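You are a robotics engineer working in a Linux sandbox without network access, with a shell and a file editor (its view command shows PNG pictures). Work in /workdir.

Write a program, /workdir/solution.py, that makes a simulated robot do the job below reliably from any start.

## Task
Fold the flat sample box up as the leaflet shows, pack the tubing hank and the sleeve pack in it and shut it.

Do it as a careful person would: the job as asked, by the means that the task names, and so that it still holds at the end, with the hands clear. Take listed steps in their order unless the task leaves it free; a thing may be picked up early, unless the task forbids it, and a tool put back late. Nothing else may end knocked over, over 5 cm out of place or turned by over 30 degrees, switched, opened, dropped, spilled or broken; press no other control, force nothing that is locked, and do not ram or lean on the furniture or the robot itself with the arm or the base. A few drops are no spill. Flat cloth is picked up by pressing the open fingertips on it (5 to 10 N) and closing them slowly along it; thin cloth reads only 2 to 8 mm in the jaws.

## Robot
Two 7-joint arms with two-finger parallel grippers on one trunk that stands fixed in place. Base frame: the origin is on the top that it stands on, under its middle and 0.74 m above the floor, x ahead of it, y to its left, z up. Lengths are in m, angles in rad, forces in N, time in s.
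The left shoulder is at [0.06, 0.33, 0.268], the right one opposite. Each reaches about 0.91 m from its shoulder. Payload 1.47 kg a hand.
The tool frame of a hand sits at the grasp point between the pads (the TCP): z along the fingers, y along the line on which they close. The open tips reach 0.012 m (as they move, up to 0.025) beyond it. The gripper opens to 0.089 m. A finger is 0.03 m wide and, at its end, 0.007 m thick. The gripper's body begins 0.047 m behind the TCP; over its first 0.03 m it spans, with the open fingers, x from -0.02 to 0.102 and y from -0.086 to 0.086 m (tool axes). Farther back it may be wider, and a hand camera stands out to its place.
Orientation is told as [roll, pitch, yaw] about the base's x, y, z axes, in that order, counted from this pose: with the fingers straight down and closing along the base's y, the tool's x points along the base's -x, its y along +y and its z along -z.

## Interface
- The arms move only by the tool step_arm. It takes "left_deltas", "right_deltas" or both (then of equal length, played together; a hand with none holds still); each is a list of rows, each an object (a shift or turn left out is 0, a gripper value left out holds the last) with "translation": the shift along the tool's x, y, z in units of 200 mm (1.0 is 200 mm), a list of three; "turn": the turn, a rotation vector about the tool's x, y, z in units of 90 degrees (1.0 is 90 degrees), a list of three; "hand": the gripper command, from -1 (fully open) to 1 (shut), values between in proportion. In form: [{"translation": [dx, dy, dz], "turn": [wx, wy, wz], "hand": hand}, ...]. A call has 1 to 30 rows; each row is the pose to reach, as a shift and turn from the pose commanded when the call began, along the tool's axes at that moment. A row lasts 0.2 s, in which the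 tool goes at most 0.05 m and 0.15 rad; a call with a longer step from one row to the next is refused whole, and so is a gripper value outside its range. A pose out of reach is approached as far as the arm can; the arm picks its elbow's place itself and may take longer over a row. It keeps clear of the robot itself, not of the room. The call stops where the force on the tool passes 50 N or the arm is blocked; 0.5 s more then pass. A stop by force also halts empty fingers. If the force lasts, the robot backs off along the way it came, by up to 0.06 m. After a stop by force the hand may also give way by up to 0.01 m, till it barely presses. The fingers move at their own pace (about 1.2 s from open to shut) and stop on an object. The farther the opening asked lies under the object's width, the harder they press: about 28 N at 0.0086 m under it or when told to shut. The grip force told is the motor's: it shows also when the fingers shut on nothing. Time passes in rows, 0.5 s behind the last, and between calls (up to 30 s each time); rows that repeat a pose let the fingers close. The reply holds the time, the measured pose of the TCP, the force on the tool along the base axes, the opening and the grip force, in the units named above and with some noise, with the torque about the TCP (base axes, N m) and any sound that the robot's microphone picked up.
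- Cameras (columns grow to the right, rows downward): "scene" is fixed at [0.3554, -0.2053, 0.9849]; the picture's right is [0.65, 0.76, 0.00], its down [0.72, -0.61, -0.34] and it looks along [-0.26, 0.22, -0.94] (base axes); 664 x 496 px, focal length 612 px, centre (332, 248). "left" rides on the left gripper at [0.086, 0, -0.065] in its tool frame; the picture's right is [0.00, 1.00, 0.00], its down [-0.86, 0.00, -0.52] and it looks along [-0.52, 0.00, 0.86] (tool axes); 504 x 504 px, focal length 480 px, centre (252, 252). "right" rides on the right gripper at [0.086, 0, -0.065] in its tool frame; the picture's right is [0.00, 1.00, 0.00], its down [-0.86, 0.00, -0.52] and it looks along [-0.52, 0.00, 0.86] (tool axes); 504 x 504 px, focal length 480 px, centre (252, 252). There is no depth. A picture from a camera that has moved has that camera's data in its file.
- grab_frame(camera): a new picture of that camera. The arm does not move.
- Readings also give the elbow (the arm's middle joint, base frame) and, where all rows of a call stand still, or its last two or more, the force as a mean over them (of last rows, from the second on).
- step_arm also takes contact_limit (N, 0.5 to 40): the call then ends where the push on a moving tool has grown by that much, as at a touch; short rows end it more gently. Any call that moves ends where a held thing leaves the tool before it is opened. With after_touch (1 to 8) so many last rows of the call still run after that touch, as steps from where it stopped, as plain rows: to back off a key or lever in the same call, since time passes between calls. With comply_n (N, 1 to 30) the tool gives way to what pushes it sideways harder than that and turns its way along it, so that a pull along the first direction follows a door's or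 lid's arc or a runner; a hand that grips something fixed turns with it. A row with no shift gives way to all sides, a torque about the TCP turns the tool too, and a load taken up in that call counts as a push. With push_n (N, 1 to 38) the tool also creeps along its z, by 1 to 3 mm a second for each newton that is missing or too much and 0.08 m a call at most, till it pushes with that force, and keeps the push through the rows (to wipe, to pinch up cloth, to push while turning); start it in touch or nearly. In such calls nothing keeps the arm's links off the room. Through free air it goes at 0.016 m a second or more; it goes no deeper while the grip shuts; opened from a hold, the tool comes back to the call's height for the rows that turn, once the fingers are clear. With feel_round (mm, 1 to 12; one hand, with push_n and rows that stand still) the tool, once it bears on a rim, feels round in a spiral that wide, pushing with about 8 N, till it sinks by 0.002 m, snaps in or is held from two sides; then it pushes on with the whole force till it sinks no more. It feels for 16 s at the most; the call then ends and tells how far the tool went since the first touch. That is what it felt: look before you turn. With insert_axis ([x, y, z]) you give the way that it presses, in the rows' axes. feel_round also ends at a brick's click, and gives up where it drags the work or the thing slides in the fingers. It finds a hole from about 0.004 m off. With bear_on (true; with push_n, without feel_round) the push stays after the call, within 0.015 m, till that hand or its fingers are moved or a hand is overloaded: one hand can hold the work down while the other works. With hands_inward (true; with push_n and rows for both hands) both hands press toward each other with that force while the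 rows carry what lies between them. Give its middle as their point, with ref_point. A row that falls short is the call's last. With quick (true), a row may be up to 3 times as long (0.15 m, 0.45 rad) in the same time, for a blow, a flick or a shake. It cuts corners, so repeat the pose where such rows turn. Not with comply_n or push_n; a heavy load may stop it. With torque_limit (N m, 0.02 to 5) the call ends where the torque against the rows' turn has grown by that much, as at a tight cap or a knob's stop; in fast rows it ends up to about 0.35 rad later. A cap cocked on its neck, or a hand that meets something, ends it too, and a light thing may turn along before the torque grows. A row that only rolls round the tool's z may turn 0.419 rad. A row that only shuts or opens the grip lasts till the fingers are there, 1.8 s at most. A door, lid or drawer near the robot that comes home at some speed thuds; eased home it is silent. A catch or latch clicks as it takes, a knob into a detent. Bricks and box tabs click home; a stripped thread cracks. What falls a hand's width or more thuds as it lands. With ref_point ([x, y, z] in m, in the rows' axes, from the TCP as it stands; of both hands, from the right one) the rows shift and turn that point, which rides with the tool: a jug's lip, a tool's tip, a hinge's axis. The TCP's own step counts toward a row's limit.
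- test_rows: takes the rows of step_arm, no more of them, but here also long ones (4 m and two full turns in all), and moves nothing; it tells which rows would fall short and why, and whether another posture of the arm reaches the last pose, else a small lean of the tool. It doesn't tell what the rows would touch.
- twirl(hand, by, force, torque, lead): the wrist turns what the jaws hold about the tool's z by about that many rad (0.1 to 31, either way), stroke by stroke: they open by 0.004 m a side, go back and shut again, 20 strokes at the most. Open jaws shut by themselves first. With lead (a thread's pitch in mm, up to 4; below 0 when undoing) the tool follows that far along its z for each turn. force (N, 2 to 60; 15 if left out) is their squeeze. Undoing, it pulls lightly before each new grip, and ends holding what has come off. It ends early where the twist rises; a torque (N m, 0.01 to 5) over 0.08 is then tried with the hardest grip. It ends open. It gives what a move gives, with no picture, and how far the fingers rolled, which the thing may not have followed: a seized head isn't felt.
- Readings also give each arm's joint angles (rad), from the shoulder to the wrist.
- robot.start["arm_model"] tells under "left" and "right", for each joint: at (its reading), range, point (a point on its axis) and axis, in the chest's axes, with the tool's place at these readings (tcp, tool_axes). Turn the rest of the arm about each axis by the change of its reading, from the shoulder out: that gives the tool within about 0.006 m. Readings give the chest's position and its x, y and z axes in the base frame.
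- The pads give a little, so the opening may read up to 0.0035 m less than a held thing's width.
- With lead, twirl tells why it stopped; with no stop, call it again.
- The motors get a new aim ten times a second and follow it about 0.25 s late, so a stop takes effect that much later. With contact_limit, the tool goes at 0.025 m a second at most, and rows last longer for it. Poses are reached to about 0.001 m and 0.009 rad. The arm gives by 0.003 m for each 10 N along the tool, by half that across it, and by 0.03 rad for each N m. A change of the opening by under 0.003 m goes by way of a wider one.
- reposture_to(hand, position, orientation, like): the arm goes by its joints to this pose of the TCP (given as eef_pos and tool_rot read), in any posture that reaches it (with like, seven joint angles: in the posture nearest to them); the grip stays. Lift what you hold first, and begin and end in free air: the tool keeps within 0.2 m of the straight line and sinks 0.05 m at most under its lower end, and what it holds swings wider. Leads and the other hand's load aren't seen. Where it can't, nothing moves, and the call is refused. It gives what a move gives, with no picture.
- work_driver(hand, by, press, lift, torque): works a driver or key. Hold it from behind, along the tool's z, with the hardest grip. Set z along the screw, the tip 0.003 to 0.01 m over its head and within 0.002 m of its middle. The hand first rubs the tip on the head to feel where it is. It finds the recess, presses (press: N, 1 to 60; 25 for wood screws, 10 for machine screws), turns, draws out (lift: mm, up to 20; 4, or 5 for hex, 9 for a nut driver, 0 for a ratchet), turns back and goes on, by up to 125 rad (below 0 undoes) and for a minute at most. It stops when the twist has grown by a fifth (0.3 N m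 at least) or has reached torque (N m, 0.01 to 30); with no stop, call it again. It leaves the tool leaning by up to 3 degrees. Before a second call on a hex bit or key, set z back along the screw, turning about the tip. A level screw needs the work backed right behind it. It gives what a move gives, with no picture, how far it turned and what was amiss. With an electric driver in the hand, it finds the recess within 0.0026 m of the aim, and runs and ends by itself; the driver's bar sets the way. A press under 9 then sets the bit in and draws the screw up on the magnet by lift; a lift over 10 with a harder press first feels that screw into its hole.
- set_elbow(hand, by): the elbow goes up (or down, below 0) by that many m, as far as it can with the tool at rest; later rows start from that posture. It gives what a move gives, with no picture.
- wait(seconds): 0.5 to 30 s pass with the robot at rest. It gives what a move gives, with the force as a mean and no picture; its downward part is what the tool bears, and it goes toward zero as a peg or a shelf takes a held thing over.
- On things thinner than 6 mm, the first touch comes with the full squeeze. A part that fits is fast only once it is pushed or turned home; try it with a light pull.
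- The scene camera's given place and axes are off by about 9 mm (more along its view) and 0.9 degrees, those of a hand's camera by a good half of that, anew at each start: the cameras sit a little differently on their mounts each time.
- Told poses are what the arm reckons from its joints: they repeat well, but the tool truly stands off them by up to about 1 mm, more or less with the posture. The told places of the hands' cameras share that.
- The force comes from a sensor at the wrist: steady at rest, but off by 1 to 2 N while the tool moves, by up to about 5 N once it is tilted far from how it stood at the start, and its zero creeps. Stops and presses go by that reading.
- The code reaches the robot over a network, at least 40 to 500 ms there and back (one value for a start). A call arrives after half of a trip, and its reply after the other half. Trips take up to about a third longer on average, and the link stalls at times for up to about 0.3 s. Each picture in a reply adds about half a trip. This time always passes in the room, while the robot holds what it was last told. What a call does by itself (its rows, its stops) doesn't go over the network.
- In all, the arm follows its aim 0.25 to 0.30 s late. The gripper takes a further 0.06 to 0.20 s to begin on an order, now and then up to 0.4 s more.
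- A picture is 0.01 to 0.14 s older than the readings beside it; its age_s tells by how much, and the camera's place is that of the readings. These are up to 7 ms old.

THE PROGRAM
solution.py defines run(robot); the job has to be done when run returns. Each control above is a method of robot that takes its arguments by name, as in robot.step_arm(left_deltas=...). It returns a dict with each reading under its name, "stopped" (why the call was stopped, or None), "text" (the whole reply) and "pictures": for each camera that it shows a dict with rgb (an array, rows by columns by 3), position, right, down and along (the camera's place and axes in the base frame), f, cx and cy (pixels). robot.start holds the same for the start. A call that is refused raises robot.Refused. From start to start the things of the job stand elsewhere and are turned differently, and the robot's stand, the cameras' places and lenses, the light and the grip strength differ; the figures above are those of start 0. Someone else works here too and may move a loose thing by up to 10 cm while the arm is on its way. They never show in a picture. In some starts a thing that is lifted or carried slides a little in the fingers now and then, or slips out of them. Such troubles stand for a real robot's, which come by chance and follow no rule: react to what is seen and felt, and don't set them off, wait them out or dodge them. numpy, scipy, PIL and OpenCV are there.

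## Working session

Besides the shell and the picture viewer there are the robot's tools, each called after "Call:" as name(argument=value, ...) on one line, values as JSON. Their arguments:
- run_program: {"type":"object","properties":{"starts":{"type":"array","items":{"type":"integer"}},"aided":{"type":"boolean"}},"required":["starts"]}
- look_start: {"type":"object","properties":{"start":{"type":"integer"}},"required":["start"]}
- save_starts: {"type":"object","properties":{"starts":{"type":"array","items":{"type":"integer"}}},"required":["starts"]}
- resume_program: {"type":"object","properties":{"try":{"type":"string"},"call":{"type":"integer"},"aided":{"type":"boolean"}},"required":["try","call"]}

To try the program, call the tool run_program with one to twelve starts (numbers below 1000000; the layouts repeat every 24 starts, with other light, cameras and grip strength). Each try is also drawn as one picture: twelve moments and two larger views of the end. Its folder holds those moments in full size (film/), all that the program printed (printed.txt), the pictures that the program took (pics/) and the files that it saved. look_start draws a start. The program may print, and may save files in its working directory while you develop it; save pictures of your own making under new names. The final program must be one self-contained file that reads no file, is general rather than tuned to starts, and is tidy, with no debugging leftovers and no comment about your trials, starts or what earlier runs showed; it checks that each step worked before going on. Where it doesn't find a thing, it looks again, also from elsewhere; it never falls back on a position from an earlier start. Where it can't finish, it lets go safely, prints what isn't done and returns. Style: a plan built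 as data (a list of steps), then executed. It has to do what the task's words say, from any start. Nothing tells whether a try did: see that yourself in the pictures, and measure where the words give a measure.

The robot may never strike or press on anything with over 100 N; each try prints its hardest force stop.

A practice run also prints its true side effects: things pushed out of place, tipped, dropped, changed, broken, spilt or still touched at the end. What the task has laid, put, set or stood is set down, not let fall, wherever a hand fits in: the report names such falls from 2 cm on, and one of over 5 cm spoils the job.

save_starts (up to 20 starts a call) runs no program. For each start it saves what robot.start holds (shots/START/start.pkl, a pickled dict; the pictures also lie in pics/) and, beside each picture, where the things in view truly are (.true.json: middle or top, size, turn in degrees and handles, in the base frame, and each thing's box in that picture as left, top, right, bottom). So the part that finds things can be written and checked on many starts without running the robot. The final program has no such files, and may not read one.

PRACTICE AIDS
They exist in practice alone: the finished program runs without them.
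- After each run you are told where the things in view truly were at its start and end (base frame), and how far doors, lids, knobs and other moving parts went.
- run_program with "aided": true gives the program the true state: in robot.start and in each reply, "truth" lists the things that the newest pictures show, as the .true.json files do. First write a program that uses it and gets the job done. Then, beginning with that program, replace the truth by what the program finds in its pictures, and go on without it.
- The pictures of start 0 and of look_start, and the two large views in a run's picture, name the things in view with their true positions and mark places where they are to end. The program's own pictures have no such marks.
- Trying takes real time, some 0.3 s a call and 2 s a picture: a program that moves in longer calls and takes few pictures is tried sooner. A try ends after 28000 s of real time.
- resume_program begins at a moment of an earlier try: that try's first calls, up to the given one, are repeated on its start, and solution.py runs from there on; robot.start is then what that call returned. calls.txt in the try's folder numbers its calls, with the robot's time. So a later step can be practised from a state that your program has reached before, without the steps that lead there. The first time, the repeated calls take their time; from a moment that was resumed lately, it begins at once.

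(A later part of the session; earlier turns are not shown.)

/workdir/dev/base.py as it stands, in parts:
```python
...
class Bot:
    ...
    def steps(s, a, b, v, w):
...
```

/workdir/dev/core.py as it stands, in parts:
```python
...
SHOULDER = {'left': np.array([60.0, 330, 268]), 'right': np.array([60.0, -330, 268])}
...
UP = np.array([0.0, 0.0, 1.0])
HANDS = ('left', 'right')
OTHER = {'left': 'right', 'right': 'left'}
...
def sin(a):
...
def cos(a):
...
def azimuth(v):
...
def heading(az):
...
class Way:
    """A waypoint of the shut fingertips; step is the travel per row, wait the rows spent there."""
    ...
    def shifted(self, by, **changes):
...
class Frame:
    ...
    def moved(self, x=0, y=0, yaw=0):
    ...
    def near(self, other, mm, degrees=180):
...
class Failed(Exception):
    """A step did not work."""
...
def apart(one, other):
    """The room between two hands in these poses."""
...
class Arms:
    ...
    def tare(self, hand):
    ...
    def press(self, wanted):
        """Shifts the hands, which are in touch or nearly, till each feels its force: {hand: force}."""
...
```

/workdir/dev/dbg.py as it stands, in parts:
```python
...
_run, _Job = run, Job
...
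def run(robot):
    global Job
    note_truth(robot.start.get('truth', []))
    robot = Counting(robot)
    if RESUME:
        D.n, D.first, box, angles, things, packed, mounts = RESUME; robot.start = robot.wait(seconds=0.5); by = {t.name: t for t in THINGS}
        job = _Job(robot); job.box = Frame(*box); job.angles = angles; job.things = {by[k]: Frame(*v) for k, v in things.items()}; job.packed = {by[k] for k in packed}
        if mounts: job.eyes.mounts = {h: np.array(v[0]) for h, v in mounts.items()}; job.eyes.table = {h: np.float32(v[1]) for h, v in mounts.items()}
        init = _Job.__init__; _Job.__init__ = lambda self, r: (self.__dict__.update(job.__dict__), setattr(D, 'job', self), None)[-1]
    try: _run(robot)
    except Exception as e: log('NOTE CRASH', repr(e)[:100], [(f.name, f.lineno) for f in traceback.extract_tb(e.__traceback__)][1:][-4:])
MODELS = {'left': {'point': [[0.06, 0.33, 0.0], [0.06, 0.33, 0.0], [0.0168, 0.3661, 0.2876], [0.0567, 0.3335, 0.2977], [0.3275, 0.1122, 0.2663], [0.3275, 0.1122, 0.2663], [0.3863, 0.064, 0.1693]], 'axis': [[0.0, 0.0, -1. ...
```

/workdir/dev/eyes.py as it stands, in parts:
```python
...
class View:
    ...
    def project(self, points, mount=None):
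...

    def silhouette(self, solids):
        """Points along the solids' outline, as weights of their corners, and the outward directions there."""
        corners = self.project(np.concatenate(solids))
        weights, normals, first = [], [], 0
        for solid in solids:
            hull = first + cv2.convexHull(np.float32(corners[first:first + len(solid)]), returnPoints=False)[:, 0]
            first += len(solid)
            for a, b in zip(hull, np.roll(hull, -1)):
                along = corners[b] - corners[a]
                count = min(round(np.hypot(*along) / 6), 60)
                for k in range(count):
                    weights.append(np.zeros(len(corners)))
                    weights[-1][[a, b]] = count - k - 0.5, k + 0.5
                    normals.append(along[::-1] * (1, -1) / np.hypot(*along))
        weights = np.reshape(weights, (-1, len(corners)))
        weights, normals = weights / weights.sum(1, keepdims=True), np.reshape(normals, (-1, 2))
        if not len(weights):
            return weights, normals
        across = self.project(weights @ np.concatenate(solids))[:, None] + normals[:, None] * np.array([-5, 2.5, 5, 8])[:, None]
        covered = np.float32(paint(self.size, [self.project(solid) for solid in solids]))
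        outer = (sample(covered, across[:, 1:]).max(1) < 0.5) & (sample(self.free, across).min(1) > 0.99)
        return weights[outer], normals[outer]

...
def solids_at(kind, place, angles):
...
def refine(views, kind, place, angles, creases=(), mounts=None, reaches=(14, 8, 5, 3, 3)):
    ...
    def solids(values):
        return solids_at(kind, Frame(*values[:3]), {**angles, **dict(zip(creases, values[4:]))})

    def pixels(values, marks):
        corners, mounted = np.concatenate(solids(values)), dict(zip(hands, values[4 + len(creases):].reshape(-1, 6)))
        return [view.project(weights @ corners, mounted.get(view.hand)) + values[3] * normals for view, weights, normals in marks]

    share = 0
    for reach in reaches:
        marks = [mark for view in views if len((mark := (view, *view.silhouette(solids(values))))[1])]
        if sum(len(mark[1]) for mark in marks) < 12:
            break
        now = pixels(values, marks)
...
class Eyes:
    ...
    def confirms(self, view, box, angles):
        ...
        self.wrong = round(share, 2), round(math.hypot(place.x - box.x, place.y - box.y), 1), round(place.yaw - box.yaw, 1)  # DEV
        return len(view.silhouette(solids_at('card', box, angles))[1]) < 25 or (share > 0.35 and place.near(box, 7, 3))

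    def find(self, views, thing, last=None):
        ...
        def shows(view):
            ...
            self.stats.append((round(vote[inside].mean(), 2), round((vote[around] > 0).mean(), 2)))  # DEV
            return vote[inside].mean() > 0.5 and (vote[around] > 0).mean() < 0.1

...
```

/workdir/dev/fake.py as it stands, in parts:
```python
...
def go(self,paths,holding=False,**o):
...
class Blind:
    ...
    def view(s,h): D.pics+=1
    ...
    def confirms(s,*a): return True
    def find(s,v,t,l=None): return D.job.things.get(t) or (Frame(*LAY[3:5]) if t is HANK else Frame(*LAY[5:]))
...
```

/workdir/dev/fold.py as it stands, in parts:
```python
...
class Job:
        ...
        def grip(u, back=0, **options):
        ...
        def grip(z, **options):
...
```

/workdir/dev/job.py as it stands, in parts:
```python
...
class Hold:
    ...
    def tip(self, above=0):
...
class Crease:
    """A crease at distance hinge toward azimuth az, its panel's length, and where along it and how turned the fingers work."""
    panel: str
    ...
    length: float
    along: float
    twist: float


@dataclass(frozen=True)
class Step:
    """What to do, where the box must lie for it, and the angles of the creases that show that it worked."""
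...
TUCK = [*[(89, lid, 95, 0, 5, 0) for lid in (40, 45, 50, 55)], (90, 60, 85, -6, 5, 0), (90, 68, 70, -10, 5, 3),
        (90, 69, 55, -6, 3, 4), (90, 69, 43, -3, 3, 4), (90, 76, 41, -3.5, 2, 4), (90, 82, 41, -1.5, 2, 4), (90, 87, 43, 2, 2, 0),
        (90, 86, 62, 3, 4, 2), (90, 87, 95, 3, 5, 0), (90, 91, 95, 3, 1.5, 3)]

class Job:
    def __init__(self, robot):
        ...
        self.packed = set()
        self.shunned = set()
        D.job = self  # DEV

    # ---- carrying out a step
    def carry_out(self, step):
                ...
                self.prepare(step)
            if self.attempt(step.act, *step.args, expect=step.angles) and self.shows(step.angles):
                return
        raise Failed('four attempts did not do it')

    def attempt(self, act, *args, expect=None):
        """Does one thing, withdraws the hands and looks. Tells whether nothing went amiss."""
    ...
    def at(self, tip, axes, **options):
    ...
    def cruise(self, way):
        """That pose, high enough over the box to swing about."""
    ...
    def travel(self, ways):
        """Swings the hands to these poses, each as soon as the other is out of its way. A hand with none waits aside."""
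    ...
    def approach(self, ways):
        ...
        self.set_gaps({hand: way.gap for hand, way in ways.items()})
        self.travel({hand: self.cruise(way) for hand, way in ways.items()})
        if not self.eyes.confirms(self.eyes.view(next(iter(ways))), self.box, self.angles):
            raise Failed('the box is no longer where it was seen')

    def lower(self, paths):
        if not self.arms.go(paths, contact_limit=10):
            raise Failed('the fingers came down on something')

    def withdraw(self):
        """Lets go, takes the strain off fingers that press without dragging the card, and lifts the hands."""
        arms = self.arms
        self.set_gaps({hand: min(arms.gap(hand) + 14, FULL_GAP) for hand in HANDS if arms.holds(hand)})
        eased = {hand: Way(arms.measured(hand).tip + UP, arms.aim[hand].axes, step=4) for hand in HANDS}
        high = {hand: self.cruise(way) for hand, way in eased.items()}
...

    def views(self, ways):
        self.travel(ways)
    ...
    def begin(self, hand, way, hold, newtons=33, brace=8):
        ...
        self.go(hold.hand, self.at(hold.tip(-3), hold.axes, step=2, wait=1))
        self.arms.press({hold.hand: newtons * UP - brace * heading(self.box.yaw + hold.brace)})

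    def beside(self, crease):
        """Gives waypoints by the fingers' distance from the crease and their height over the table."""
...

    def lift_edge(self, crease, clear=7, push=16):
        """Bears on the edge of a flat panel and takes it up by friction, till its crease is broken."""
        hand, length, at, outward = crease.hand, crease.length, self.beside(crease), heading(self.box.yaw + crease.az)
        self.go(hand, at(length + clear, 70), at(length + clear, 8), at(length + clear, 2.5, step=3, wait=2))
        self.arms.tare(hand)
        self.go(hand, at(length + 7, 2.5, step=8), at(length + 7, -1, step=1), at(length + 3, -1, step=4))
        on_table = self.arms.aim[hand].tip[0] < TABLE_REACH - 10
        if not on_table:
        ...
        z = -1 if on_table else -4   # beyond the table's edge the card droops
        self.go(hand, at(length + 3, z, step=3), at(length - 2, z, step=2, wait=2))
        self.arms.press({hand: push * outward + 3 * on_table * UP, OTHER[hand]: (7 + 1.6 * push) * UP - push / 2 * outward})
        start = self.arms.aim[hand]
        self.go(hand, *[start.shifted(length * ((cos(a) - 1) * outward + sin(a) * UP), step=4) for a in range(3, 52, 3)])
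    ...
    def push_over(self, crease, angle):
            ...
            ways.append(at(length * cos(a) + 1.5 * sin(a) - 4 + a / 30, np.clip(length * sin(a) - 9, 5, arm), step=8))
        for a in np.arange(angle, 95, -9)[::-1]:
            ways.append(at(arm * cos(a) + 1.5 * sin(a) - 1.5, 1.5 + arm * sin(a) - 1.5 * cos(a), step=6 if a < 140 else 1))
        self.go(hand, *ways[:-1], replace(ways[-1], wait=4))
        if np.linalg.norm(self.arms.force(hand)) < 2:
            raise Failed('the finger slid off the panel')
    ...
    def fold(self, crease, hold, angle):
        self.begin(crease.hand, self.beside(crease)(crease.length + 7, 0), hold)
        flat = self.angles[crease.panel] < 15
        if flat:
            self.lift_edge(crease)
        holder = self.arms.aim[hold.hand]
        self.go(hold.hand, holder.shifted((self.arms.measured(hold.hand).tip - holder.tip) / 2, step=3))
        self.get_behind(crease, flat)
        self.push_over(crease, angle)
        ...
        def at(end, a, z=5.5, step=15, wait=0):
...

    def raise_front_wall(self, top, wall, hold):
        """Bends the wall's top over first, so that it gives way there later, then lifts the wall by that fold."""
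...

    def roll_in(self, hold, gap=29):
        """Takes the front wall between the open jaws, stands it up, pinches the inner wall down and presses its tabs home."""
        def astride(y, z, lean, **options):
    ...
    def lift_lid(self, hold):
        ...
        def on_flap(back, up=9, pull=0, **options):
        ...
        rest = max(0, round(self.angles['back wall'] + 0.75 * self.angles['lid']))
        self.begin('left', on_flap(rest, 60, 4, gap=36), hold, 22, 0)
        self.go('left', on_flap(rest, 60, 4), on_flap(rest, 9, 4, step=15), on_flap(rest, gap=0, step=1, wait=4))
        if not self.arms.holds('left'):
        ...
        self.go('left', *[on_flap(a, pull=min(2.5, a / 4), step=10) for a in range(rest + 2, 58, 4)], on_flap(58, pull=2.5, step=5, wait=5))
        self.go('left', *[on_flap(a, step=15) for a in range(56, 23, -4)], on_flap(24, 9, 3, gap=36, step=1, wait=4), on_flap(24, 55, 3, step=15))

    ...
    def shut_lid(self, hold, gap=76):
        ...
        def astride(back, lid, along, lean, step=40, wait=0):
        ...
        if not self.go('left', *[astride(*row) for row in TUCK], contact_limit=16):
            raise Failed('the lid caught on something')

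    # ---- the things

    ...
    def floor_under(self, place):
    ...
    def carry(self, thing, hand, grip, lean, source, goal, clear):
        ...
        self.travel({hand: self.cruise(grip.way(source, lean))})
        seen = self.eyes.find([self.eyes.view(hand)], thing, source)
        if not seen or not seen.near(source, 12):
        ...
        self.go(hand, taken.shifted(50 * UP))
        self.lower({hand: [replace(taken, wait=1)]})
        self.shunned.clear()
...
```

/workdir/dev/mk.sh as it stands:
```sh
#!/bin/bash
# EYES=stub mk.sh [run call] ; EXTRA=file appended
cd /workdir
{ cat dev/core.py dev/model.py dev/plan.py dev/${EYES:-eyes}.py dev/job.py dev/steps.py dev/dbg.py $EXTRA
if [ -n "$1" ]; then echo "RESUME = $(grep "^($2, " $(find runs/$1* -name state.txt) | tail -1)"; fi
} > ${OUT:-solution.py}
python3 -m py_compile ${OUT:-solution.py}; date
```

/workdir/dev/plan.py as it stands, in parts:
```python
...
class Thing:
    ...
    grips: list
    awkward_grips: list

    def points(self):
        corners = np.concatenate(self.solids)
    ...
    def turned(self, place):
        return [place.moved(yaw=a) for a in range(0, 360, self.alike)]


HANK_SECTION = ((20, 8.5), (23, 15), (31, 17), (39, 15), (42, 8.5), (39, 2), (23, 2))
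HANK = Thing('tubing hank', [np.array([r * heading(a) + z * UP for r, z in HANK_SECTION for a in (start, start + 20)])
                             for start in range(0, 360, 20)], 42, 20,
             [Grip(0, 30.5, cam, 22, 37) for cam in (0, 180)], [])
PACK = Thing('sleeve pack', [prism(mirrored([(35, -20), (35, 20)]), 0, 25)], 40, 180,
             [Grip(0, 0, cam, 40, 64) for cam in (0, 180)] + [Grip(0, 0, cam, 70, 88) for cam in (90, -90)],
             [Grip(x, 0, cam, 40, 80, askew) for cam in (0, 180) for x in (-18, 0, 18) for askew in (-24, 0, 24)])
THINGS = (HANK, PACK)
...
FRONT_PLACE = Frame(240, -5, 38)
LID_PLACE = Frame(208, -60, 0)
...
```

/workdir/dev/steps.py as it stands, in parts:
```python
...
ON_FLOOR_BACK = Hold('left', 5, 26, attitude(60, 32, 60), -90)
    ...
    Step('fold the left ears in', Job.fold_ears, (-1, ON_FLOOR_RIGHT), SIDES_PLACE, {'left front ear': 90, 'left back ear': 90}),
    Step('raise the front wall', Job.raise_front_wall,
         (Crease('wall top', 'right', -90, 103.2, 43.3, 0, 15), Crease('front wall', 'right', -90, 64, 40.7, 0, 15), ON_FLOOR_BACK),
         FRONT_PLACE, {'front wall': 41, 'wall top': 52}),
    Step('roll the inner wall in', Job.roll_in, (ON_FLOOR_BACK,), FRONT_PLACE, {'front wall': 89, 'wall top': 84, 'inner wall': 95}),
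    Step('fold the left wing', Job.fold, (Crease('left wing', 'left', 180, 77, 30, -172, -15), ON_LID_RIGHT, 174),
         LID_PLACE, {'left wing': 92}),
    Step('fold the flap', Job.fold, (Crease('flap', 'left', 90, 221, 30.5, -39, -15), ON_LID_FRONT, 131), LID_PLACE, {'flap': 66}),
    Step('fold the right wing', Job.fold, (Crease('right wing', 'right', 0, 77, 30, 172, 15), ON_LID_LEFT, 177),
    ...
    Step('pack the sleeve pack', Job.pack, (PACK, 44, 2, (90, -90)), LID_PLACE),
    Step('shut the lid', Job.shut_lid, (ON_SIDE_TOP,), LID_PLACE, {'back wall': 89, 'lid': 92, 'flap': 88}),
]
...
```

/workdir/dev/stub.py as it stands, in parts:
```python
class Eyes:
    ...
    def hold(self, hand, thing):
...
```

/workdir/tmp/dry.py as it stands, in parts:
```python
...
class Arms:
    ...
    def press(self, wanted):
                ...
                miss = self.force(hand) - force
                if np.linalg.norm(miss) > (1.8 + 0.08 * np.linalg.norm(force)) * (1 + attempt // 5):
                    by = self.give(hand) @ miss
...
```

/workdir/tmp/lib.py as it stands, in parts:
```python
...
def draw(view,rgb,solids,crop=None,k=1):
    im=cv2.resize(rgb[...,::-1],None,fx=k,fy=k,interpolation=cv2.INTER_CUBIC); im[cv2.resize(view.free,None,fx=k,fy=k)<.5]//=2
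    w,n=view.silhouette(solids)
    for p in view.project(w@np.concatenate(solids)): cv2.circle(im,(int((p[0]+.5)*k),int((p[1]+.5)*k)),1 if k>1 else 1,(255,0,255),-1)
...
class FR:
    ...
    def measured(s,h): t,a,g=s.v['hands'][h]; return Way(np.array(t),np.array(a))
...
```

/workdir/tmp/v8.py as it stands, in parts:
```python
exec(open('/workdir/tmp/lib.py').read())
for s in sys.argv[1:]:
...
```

View /workdir/tmp/a.png

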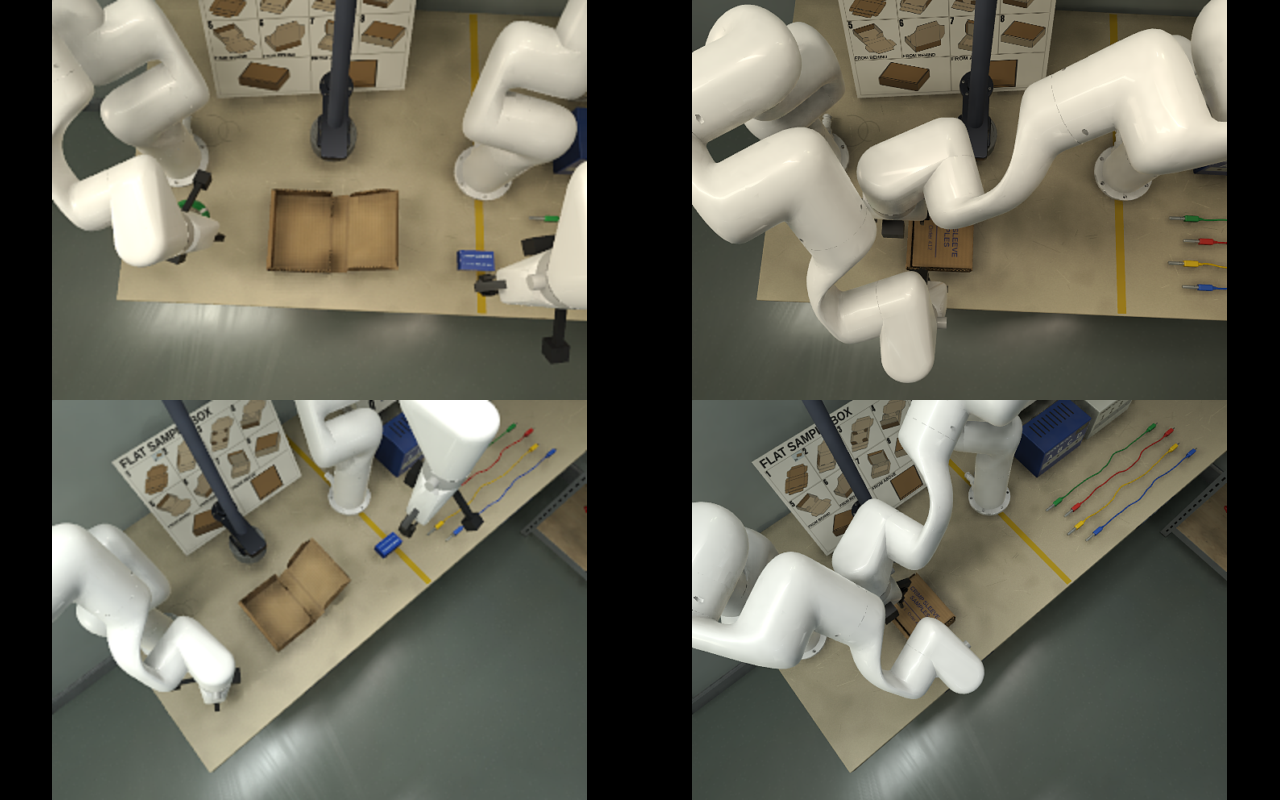

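```bash
cd /workdir
python3 - <<'E'
import re
p='dev/job.py'; s=open(p).read()
def rep(a,b,cnt=1):
    global s
    assert s.count(a)==cnt,(a,s.count(a))
    s=s.replace(a,b)
rep('''    along: float
    twist: float
''','''    along: float
    twist: float
    push: float = 16   # N against the panel's edge, to lift it
    knee: float = 0    # how far on a second crease lies, which gives way once the first stands upright
''')
rep('''        self.shunned = set()
''','''        self.shunned = set()
        self.doubted = None
''')
rep('''        self.travel({hand: self.cruise(way) for hand, way in ways.items()})
        if not self.eyes.confirms(self.eyes.view(next(iter(ways))), self.box, self.angles):
            raise Failed('the box is no longer where it was seen')
''','''        self.travel({hand: self.cruise(way) for hand, way in ways.items()})
        self.confirm(next(iter(ways)))

    def confirm(self, hand):
        """A glance raises the alarm, unless a full look has just shown the same alarm to be false."""
        cleared = self.doubted and self.doubted.near(self.box, 3, 1.5)
        if not cleared and not self.eyes.confirms(self.eyes.view(hand), self.box, self.angles):
            self.doubted = self.box
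            raise Failed('the box is no longer where it was seen')
''')
rep('''            if self.attempt(step.act, *step.args, expect=step.angles) and self.shows(step.angles):
                return
''','''            if self.attempt(step.act, *step.args, expect=step.angles) and self.shows(step.angles):
                self.doubted = None
                return
''')
a=s.index('        eased = {hand: Way('); b=s.index('    def views(self')
s=s[:a]+'''        for aside in (0, 50, 50):
            eased = {hand: Way(arms.measured(hand).tip + UP, arms.aim[hand].axes, step=4) for hand in HANDS}
            high = {hand: self.cruise(way).shifted([0, math.copysign(aside, SHOULDER[hand][1]), 0]) for hand, way in eased.items()}
            paths = {hand: [way, way.shifted(20 * UP, step=15), high[hand].shifted(
                         max(0, 35 - apart(*high.values())) * heading(azimuth(way.tip - eased[OTHER[hand]].tip)))]
                     for hand, way in eased.items() if aside or way.tip[2] < high[hand].tip[2] - 5}
            with contextlib.suppress(Failed):
                if not paths or arms.go(paths):
                    return
        raise Failed('the hands could not be lifted off the work')

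'''+s[b:]
rep('''        self.arms.press({hold.hand: newtons * UP - brace * heading(self.box.yaw + hold.brace)})
''','''        self.arms.press({hold.hand: newtons * UP - brace * heading(self.box.yaw + hold.brace)})
        self.confirm(hand)
''')
rep('def lift_edge(self, crease, clear=7, push=16):','def lift_edge(self, crease):')
rep('''        self.go(hand, at(length + clear, 70), at(length + clear, 8), at(length + clear, 2.5, step=3, wait=2))
        self.arms.tare(hand)
        self.go(hand, at(length + 7, 2.5, step=8), at(length + 7, -1, step=1), at(length + 3, -1, step=4))
''','''        self.go(hand, at(length + 7, 70), at(length + 7, 8), at(length + 7, 2.5, step=3, wait=2))
        self.arms.tare(hand)
        self.go(hand, at(length + 7, -1, step=1), at(length + 3, -1, step=4))
''')
rep('''        self.go(hand, at(length + 3, z, step=3), at(length - 2, z, step=2, wait=2))
        self.arms.press({hand: push * outward + 3 * on_table * UP, OTHER[hand]: (7 + 1.6 * push) * UP - push / 2 * outward})
''','''        self.go(hand, at(length + 3, z, step=3), at(length - 2, z, step=2, wait=2))
        self.arms.press({hand: crease.push * outward + 3 * on_table * UP, OTHER[hand]: 33 * UP - 8 * outward})
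''')
rep('''        for a in np.arange(angle, 95, -9)[::-1]:
            ways.append(at(arm * cos(a) + 1.5 * sin(a) - 1.5, 1.5 + arm * sin(a) - 1.5 * cos(a), step=6 if a < 140 else 1))
''','''        for a in np.arange(angle, 95, -9)[::-1]:
            radius, height = arm - crease.knee, 1.5 + crease.knee
            ways.append(at(radius * cos(a) + 1.5 * sin(a) - 1.5, height + radius * sin(a) - 1.5 * cos(a), step=4 if a < 140 else 1))
''')
rep('''        flat = self.angles[crease.panel] < 15
        if flat:
            self.lift_edge(crease)
        holder = self.arms.aim[hold.hand]
        self.go(hold.hand, holder.shifted((self.arms.measured(hold.hand).tip - holder.tip) / 2, step=3))
''','''        flat = crease.length * sin(self.angles[crease.panel]) < 10
        if flat:
            self.lift_edge(crease)
        if not crease.knee:
            holder = self.arms.aim[hold.hand]
            self.go(hold.hand, holder.shifted((self.arms.measured(hold.hand).tip - holder.tip) / 2, step=3))
''')
a=s.index('    def raise_front_wall'); b=s.index('    def roll_in')
s=s[:a]+s[b:]
rep('''on_flap(rest, 60, 4, gap=36), hold, 22, 0)
        self.go('left', on_flap(rest, 60, 4), on_flap(rest, 9, 4, step=15), on_flap''','''on_flap(rest, 60, 7, gap=36), hold, 22, 0)
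        self.go('left', on_flap(rest, 60, 7), on_flap(rest, 9, 7, step=15), on_flap''')
rep("on_flap(24, 9, 3, gap=36, step=1, wait=4), on_flap(24, 55, 3, step=15))","on_flap(24, 9, 6, gap=36, step=1, wait=4), on_flap(24, 55, 6, step=15))")
rep("(90, 91, 95, 3, 1.5, 3)]","(90, 92, 95, 3, 1.5, 3)]")
rep('''            raise Failed('the lid caught on something')
''','''            raise Failed('the lid caught on something')
        self.go('left', astride(90, 80, 95, 3, 5), astride(90, 80, 95, 3).shifted(110 * heading(self.box.yaw + 90) + 70 * UP, step=25))
''')
a=s.index("        seen = self.eyes.find([self.eyes.view(hand)], thing, source)"); b=s.index("        self.lower({hand: [replace(taken, wait=1)]})")
s=s[:a]+'''        self.go(hand, grip.way(source, lean, 95 - 1.5 * lean))   # from there the camera has it in the middle of its picture
        seen = self.eyes.find([self.eyes.view(hand)], thing, source)
        source = seen and thing.like(seen, source)
        if not source:
            raise Failed(f'the {thing.name} is no longer where it was seen')
        taken = grip.way(source, lean, self.floor_under(source))
        self.go(hand, taken.shifted(40 * UP))
'''+s[b:]
open(p,'w').write(s)

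p='dev/core.py'; s=open(p).read()
s='import contextlib\n'+s
open(p,'w').write(s)

p='dev/plan.py'; s=open(p).read()
rep('''    awkward_grips: list
''','''    awkward_grips: list
    plain_from: float   # under this height its colour can't be relied on
''')
rep('''        return [place.moved(yaw=a) for a in range(0, 360, self.alike)]
''','''        return [place.moved(yaw=a) for a in range(0, 360, self.alike)]

    def like(self, place, other):
        """That place, turned as nearly like the other as makes no difference, or None if they are not close."""
        place = replace(place, yaw=other.yaw) if self.alike < 180 else place
        return next((turned for turned in self.turned(place) if turned.near(other, 12, 9)), None)
''')
rep("for cam in (0, 180)], [])","for cam in (0, 180)], [], 0)")
rep("for askew in (-24, 0, 24)])","for askew in (-24, 0, 24)], 15)")
open(p,'w').write(s)

p='dev/eyes.py'; s=open(p).read()
rep('''    def silhouette(self, solids):
        """Points along the solids' outline, as weights of their corners, and the outward directions there."""''','''    def silhouette(self, kind, solids):
        """Points along the solids' outline, as weights of their corners, and the outward directions there."""''')
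rep('''        across = self.project(weights @ np.concatenate(solids))[:, None] + normals''','''        points = weights @ np.concatenate(solids)
        across = self.project(points)[:, None] + normals''')
rep('''        return weights[outer], normals[outer]''','''        outer &= kind == 'card' or points[:, 2] > kind.plain_from
        return weights[outer], normals[outer]''')
rep("view.silhouette(solids(values))","view.silhouette(kind, solids(values))")
rep("view.silhouette(solids_at('card', box, angles))","view.silhouette('card', solids_at('card', box, angles))")
rep("vote[inside].mean() > 0.5 and","vote[inside].mean() > 0.4 and")
open(p,'w').write(s)

p='dev/steps.py'; s=open(p).read()
a=s.index("    Step('raise the front wall'"); b=s.index("    Step('roll the inner")
s=s[:a]+'''    Step('raise the front wall', Job.fold, (Crease('front wall', 'right', -90, 64, 82.5, 0, 15, push=8, knee=39.2), ON_FLOOR_BACK, 180),
         FRONT_PLACE, {'front wall': 41, 'wall top': 47}),
'''+s[b:]
rep("ON_LID_FRONT, 131), LID_PLACE, {'flap': 66})","ON_LID_FRONT, 117), LID_PLACE, {'flap': 57})")
rep("{'back wall': 89, 'lid': 92, 'flap': 88}","{'back wall': 87, 'lid': 93, 'flap': 87}")
open(p,'w').write(s)

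p='dev/dbg.py'; s=open(p).read()
rep("    try: _run(robot)\n","    try: _run(robot); robot.wait(seconds=20)\n")
open(p,'w').write(s)
p='tmp/lib.py'; s=open(p).read()
rep("view.silhouette(solids)","view.silhouette('card',solids)")
open(p,'w').write(s)
E
cat dev/fake.py | head -70; cd tmp; python3 w2.py
```

```text
"""dry run: leeway of every waypoint"""
import os, sys; os.chdir('/workdir/tmp')
exec(open('/workdir/tmp/p3.py').read().split('\n')[2])
src=open('/workdir/tmp/dry.py').read(); exec(src)
import time
class Rob:
    class Refused(Exception): pass
    start={}
REC=[]
def init(self, robot):
    self.aim={h:Way(np.array([390.,s*150,310]),attitude(0)) for h,s in zip(HANDS,(1,-1))}; self.order=dict.fromkeys(HANDS); self.sounds=''; self.g=dict.fromkeys(HANDS,88.7); self.carry=None
def rec(self,h):
    w=self.aim[h]; g=self.order[h] or 0; p,r=hand_balls(w,g); o=OTHER[h]; p2,r2=hand_balls(self.aim[o],self.order[o] or 0)
    hh=(np.linalg.norm(p[:,None]-p2,axis=2)-r[:,None]-r2).min()
    q=LEAF.to_local(p); leaf=np.where(abs(q[:,0])<210+r,np.where(q[:,2]<265+r,(-96.5-q[:,1]+q[:,2]*.577)*.866-r,999),999).min()
    REC.append((D.act,h,leeway(h,w,g),hh,leaf,w.tip.round()))
def go(self,paths,holding=False,**o):
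    P={h:Arms.between(self.aim[h],w) for h,w in paths.items()}; n=max(map(len,P.values())); D.t+=n*.2+.7*(1+n//30)
    for k in range(n):
        for h in P:
            w=P[h][min(k,len(P[h])-1)]; self.aim[h]=w
            if w.gap is not None: self.order[h]=w.gap
        if k%3==0 or k==n-1:
            for h in P: rec(self,h)
    self.sounds+='click'; return True
def swing(self,h,w): self.aim[h]=w; rec(self,h); D.t+=2
Arms.__init__=init; Arms.go=go; Arms.swing=swing; Arms.press=lambda s,w:None; Arms.tare=lambda s,h:None; Arms.force=lambda s,h:np.array([0,0,9.])
Arms.measured=lambda s,h:s.aim[h]; Arms.gap=lambda s,h:(s.order[h] or 0)+(7 if s.order[h] in (14,32,62,0) else 0); Arms.holds=lambda s,h:s.order[h] in (14,32,62) or (D.act=='lift_lid' and h=='left' and s.order[h]==0)
def log(*a):
    if a[0]=='ACT': D.act=' '.join(a[1:]).strip()
    elif a[0].startswith('NOTE'): print('   ',*[str(x).replace('Grip','') for x in a[1:]])
class Blind:
    def __init__(s,*a): pass
    def view(s,h): D.pics+=1
    def calibrate(s,v): return Frame(*LAY[:3])
    def follow(s,v,box,angles,expect): return box,{**angles,**expect}
    def confirms(s,*a): return True
    def find(s,v,t,l=None): return D.job.things.get(t) or (Frame(*LAY[3:5]) if t is HANK else Frame(*LAY[5:]))
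    def top_line(s,*a): return 0
    def shift_of(s,*a): return 0
if not os.environ.get('SEE'): Eyes=Blind
else:
    W=dict()
    def grab(self,camera):
        a=D.job.arms.aim[camera]; R=a.axes@np.array([[0,1,0],[-.857,0,-.515],[-.515,0,.857]]).T; eye=a.tip+a.axes@[86,0,-65-TIP]
        im=np.zeros((504,504,3),np.uint8)+np.uint8((150,145,115)); pr=lambda P:(lambda l:480*l[:,:2]/np.maximum(l[:,2:],5)+251.5)((P-eye)@R)
        for k,pl,c in (('card',W['box'],(150,115,75)),(HANK,W[HANK],(20,110,45)),(PACK,W[PACK],(25,45,130))):
            if k=='card' or W['angles'].get('lid',0)<80: im[paint((504,504),[pr(s) for s in solids_at(k,pl,W['angles'])])>0]=c
        return {'pictures':{camera:dict(rgb=im,position=eye/1000,right=R[:,0],down=R[:,1],along=R[:,2],f=480,cx=252,cy=252)}}
    Rob.grab_frame=grab
    _look=_Job.look; _sd=_Job.set_down; _ca=_Job.carry; _mb=_Job.move_box
    def look(s,e): W['angles']={**W['angles'],**e}; _look(s,e)
    def carry(s,t,*a): _ca(s,t,*a); W[t]=s.things[t]
    def move_box(s,g): _mb(s,g); W['box']=s.box
    _Job.look=look; _Job.carry=carry; _Job.move_box=move_box; Eyes.shift_of=lambda *a:0
for i in map(int,sys.argv[1:]):
    if os.environ.get('SEE'): W.update({'box':Frame(*L[i][:3]),HANK:Frame(*L[i][3:5]),PACK:Frame(*L[i][5:]),'angles':{}})
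    LAY=L[i]; LEAF={17:Frame(514,70,-84),18:Frame(509,149,-85)}.get(i,Frame(5000,0,-90)); REC.clear(); D.t=0; D.pics=0; t0=time.time(); print('LAYOUT',i); _run(Rob())
    for act in dict.fromkeys(r[0] for r in REC):
        R=[r for r in REC if r[0]==act]; a=min(R,key=lambda r:r[2]); b=min(r[3] for r in R); c=min(r[4] for r in R)
        if len(sys.argv)==2 or a[2]<8 or b<0 or c<25: print(f'  {act:28} leeway {a[2]:.0f} {a[1]} {a[5]} hands {b:.0f} leaflet {min(c,999):.0f}')
    print('  sim',round(D.t),'pics',D.pics,'cpu',round(time.time()-t0))
077_start5 60 [-0.7 -1.1 -0.4]
077_start3 426 None
077_start3 429 [ 0.  -0.1  0.5]
077_start3 432 [0.7 0.3 0.4]
077_start17 467 [ 0.1 -1.6  0. ]
077_start17 470 [ 0.9 -1.2  0.2]
077_start20 392 None
077_start20 395 [   0.7    0.1 -179.7]
077_start20 398 [  -0.7   -0.  -179.8]
077_start20 414 [-5.6  1.6  1. ]
077_start20 415 [2.6 3.2 0. ]
```

```bash
cd /workdir && sed -i 's/(1.8 + 0.08 \* np.linalg.norm(force))/(1.2 + 0.1 * np.linalg.norm(force))/' dev/core.py && sed -i 's/push=8,/push=8.5,/' dev/steps.py && OUT=tmp/dry.py bash dev/mk.sh && python3 dev/fake.py 3 && SEE=1 python3 dev/fake.py 10 17 && bash dev/mk.sh
```

```text
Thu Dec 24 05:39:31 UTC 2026
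LAYOUT 3
    left (x=0, y=0, cam=90, width=70, opening=88, askew=0) 28 223 270 17
    right (x=0, y=30.5, cam=0, width=22, opening=37, askew=0) 20 0 -90 64
    left (x=0, y=0, cam=90, width=70, opening=88, askew=0) 10 270 90 151
The box is folded, packed and shut.
  survey                       leeway 66 left [314. -99. 266.] hands 24 leaflet 999
  put_aside sleeve pack        leeway 35 left [ 32. 187. 140.] hands 133 leaflet 999
  move_box                     leeway 31 left [140.  50.   4.] hands 86 leaflet 999
  fold right side              leeway 48 left [228. 144.  -1.] hands 26 leaflet 999
  fold left side               leeway 48 right [ 228. -144.   -1.] hands 26 leaflet 999
  fold_ears                    leeway 1 right [155. -75.   6.] hands 17 leaflet 999
  fold front wall              leeway 17 left [228.  19.   8.] hands 24 leaflet 999
  roll_in                      leeway 17 left [228.  19.   8.] hands 23 leaflet 999
  fold left wing               leeway 16 left [ 77. 112.  -1.] hands 23 leaflet 999
  fold flap                    leeway 16 left [247. 215.  -1.] hands 37 leaflet 999
  fold right wing              leeway 15 left [182. 112.  35.] hands 23 leaflet 999
  lift_lid                     leeway 46 right [242. -68.  12.] hands 29 leaflet 999
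  raise_back_wall              leeway 9 left [266. 186.  17.] hands 43 leaflet 999
  pack tubing hank             leeway 33 right [214. -58.  12.] hands 133 leaflet 999
  pack sleeve pack             leeway 40 left [255. 305.   5.] hands 96 leaflet 999
  shut_lid                     leeway 58 left [218. -96.  54.] hands 9 leaflet 999
  sim 641 pics 83 cpu 1
LAYOUT 10
    1.0 {'left': array([ 0.1, -0.1,  0.1, -0.4, -0. ,  0.3]), 'right': array([ 0. , -0.2,  0.2, -0.5, -0.1, -0.2])}
    left (x=18, y=0, cam=0, width=40, opening=80, askew=24) 0 81 90 17
    right (x=0, y=30.5, cam=0, width=22, opening=37, askew=0) 10 -1 -50 64
    left (x=0, y=0, cam=90, width=70, opening=88, askew=0) 10 270 90 150
The box is folded, packed and shut.
  put_aside sleeve pack        leeway 8 left [ 48. 121.  19.] hands 133 leaflet 999
  fold_ears                    leeway 1 left [155.  75.   6.] hands 17 leaflet 999
  sim 653 pics 0 cpu 32
LAYOUT 17
    1.0 {'left': array([-0.1,  0.1,  0.1,  0.1,  0.3,  0.2]), 'right': array([-0. ,  0.3,  0.1,  0.4,  0.2,  0. ])}
    right (x=0, y=0, cam=0, width=40, opening=64, askew=0) -15 346 270 17
    left (x=0, y=30.5, cam=0, width=22, opening=37, askew=0) -15 239 -90 150
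    right (x=0, y=0, cam=90, width=70, opening=88, askew=0) 10 270 90 64
The box is folded, packed and shut.
  fold_ears                    leeway 1 left [155.  75.   6.] hands 17 leaflet 56
  fold right wing              leeway 16 left [182. 112.  35.] hands 23 leaflet 16
  shut_lid                     leeway 58 left [218. -97.  54.] hands 9 leaflet 24
  sim 718 pics 0 cpu 36
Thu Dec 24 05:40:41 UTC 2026
```

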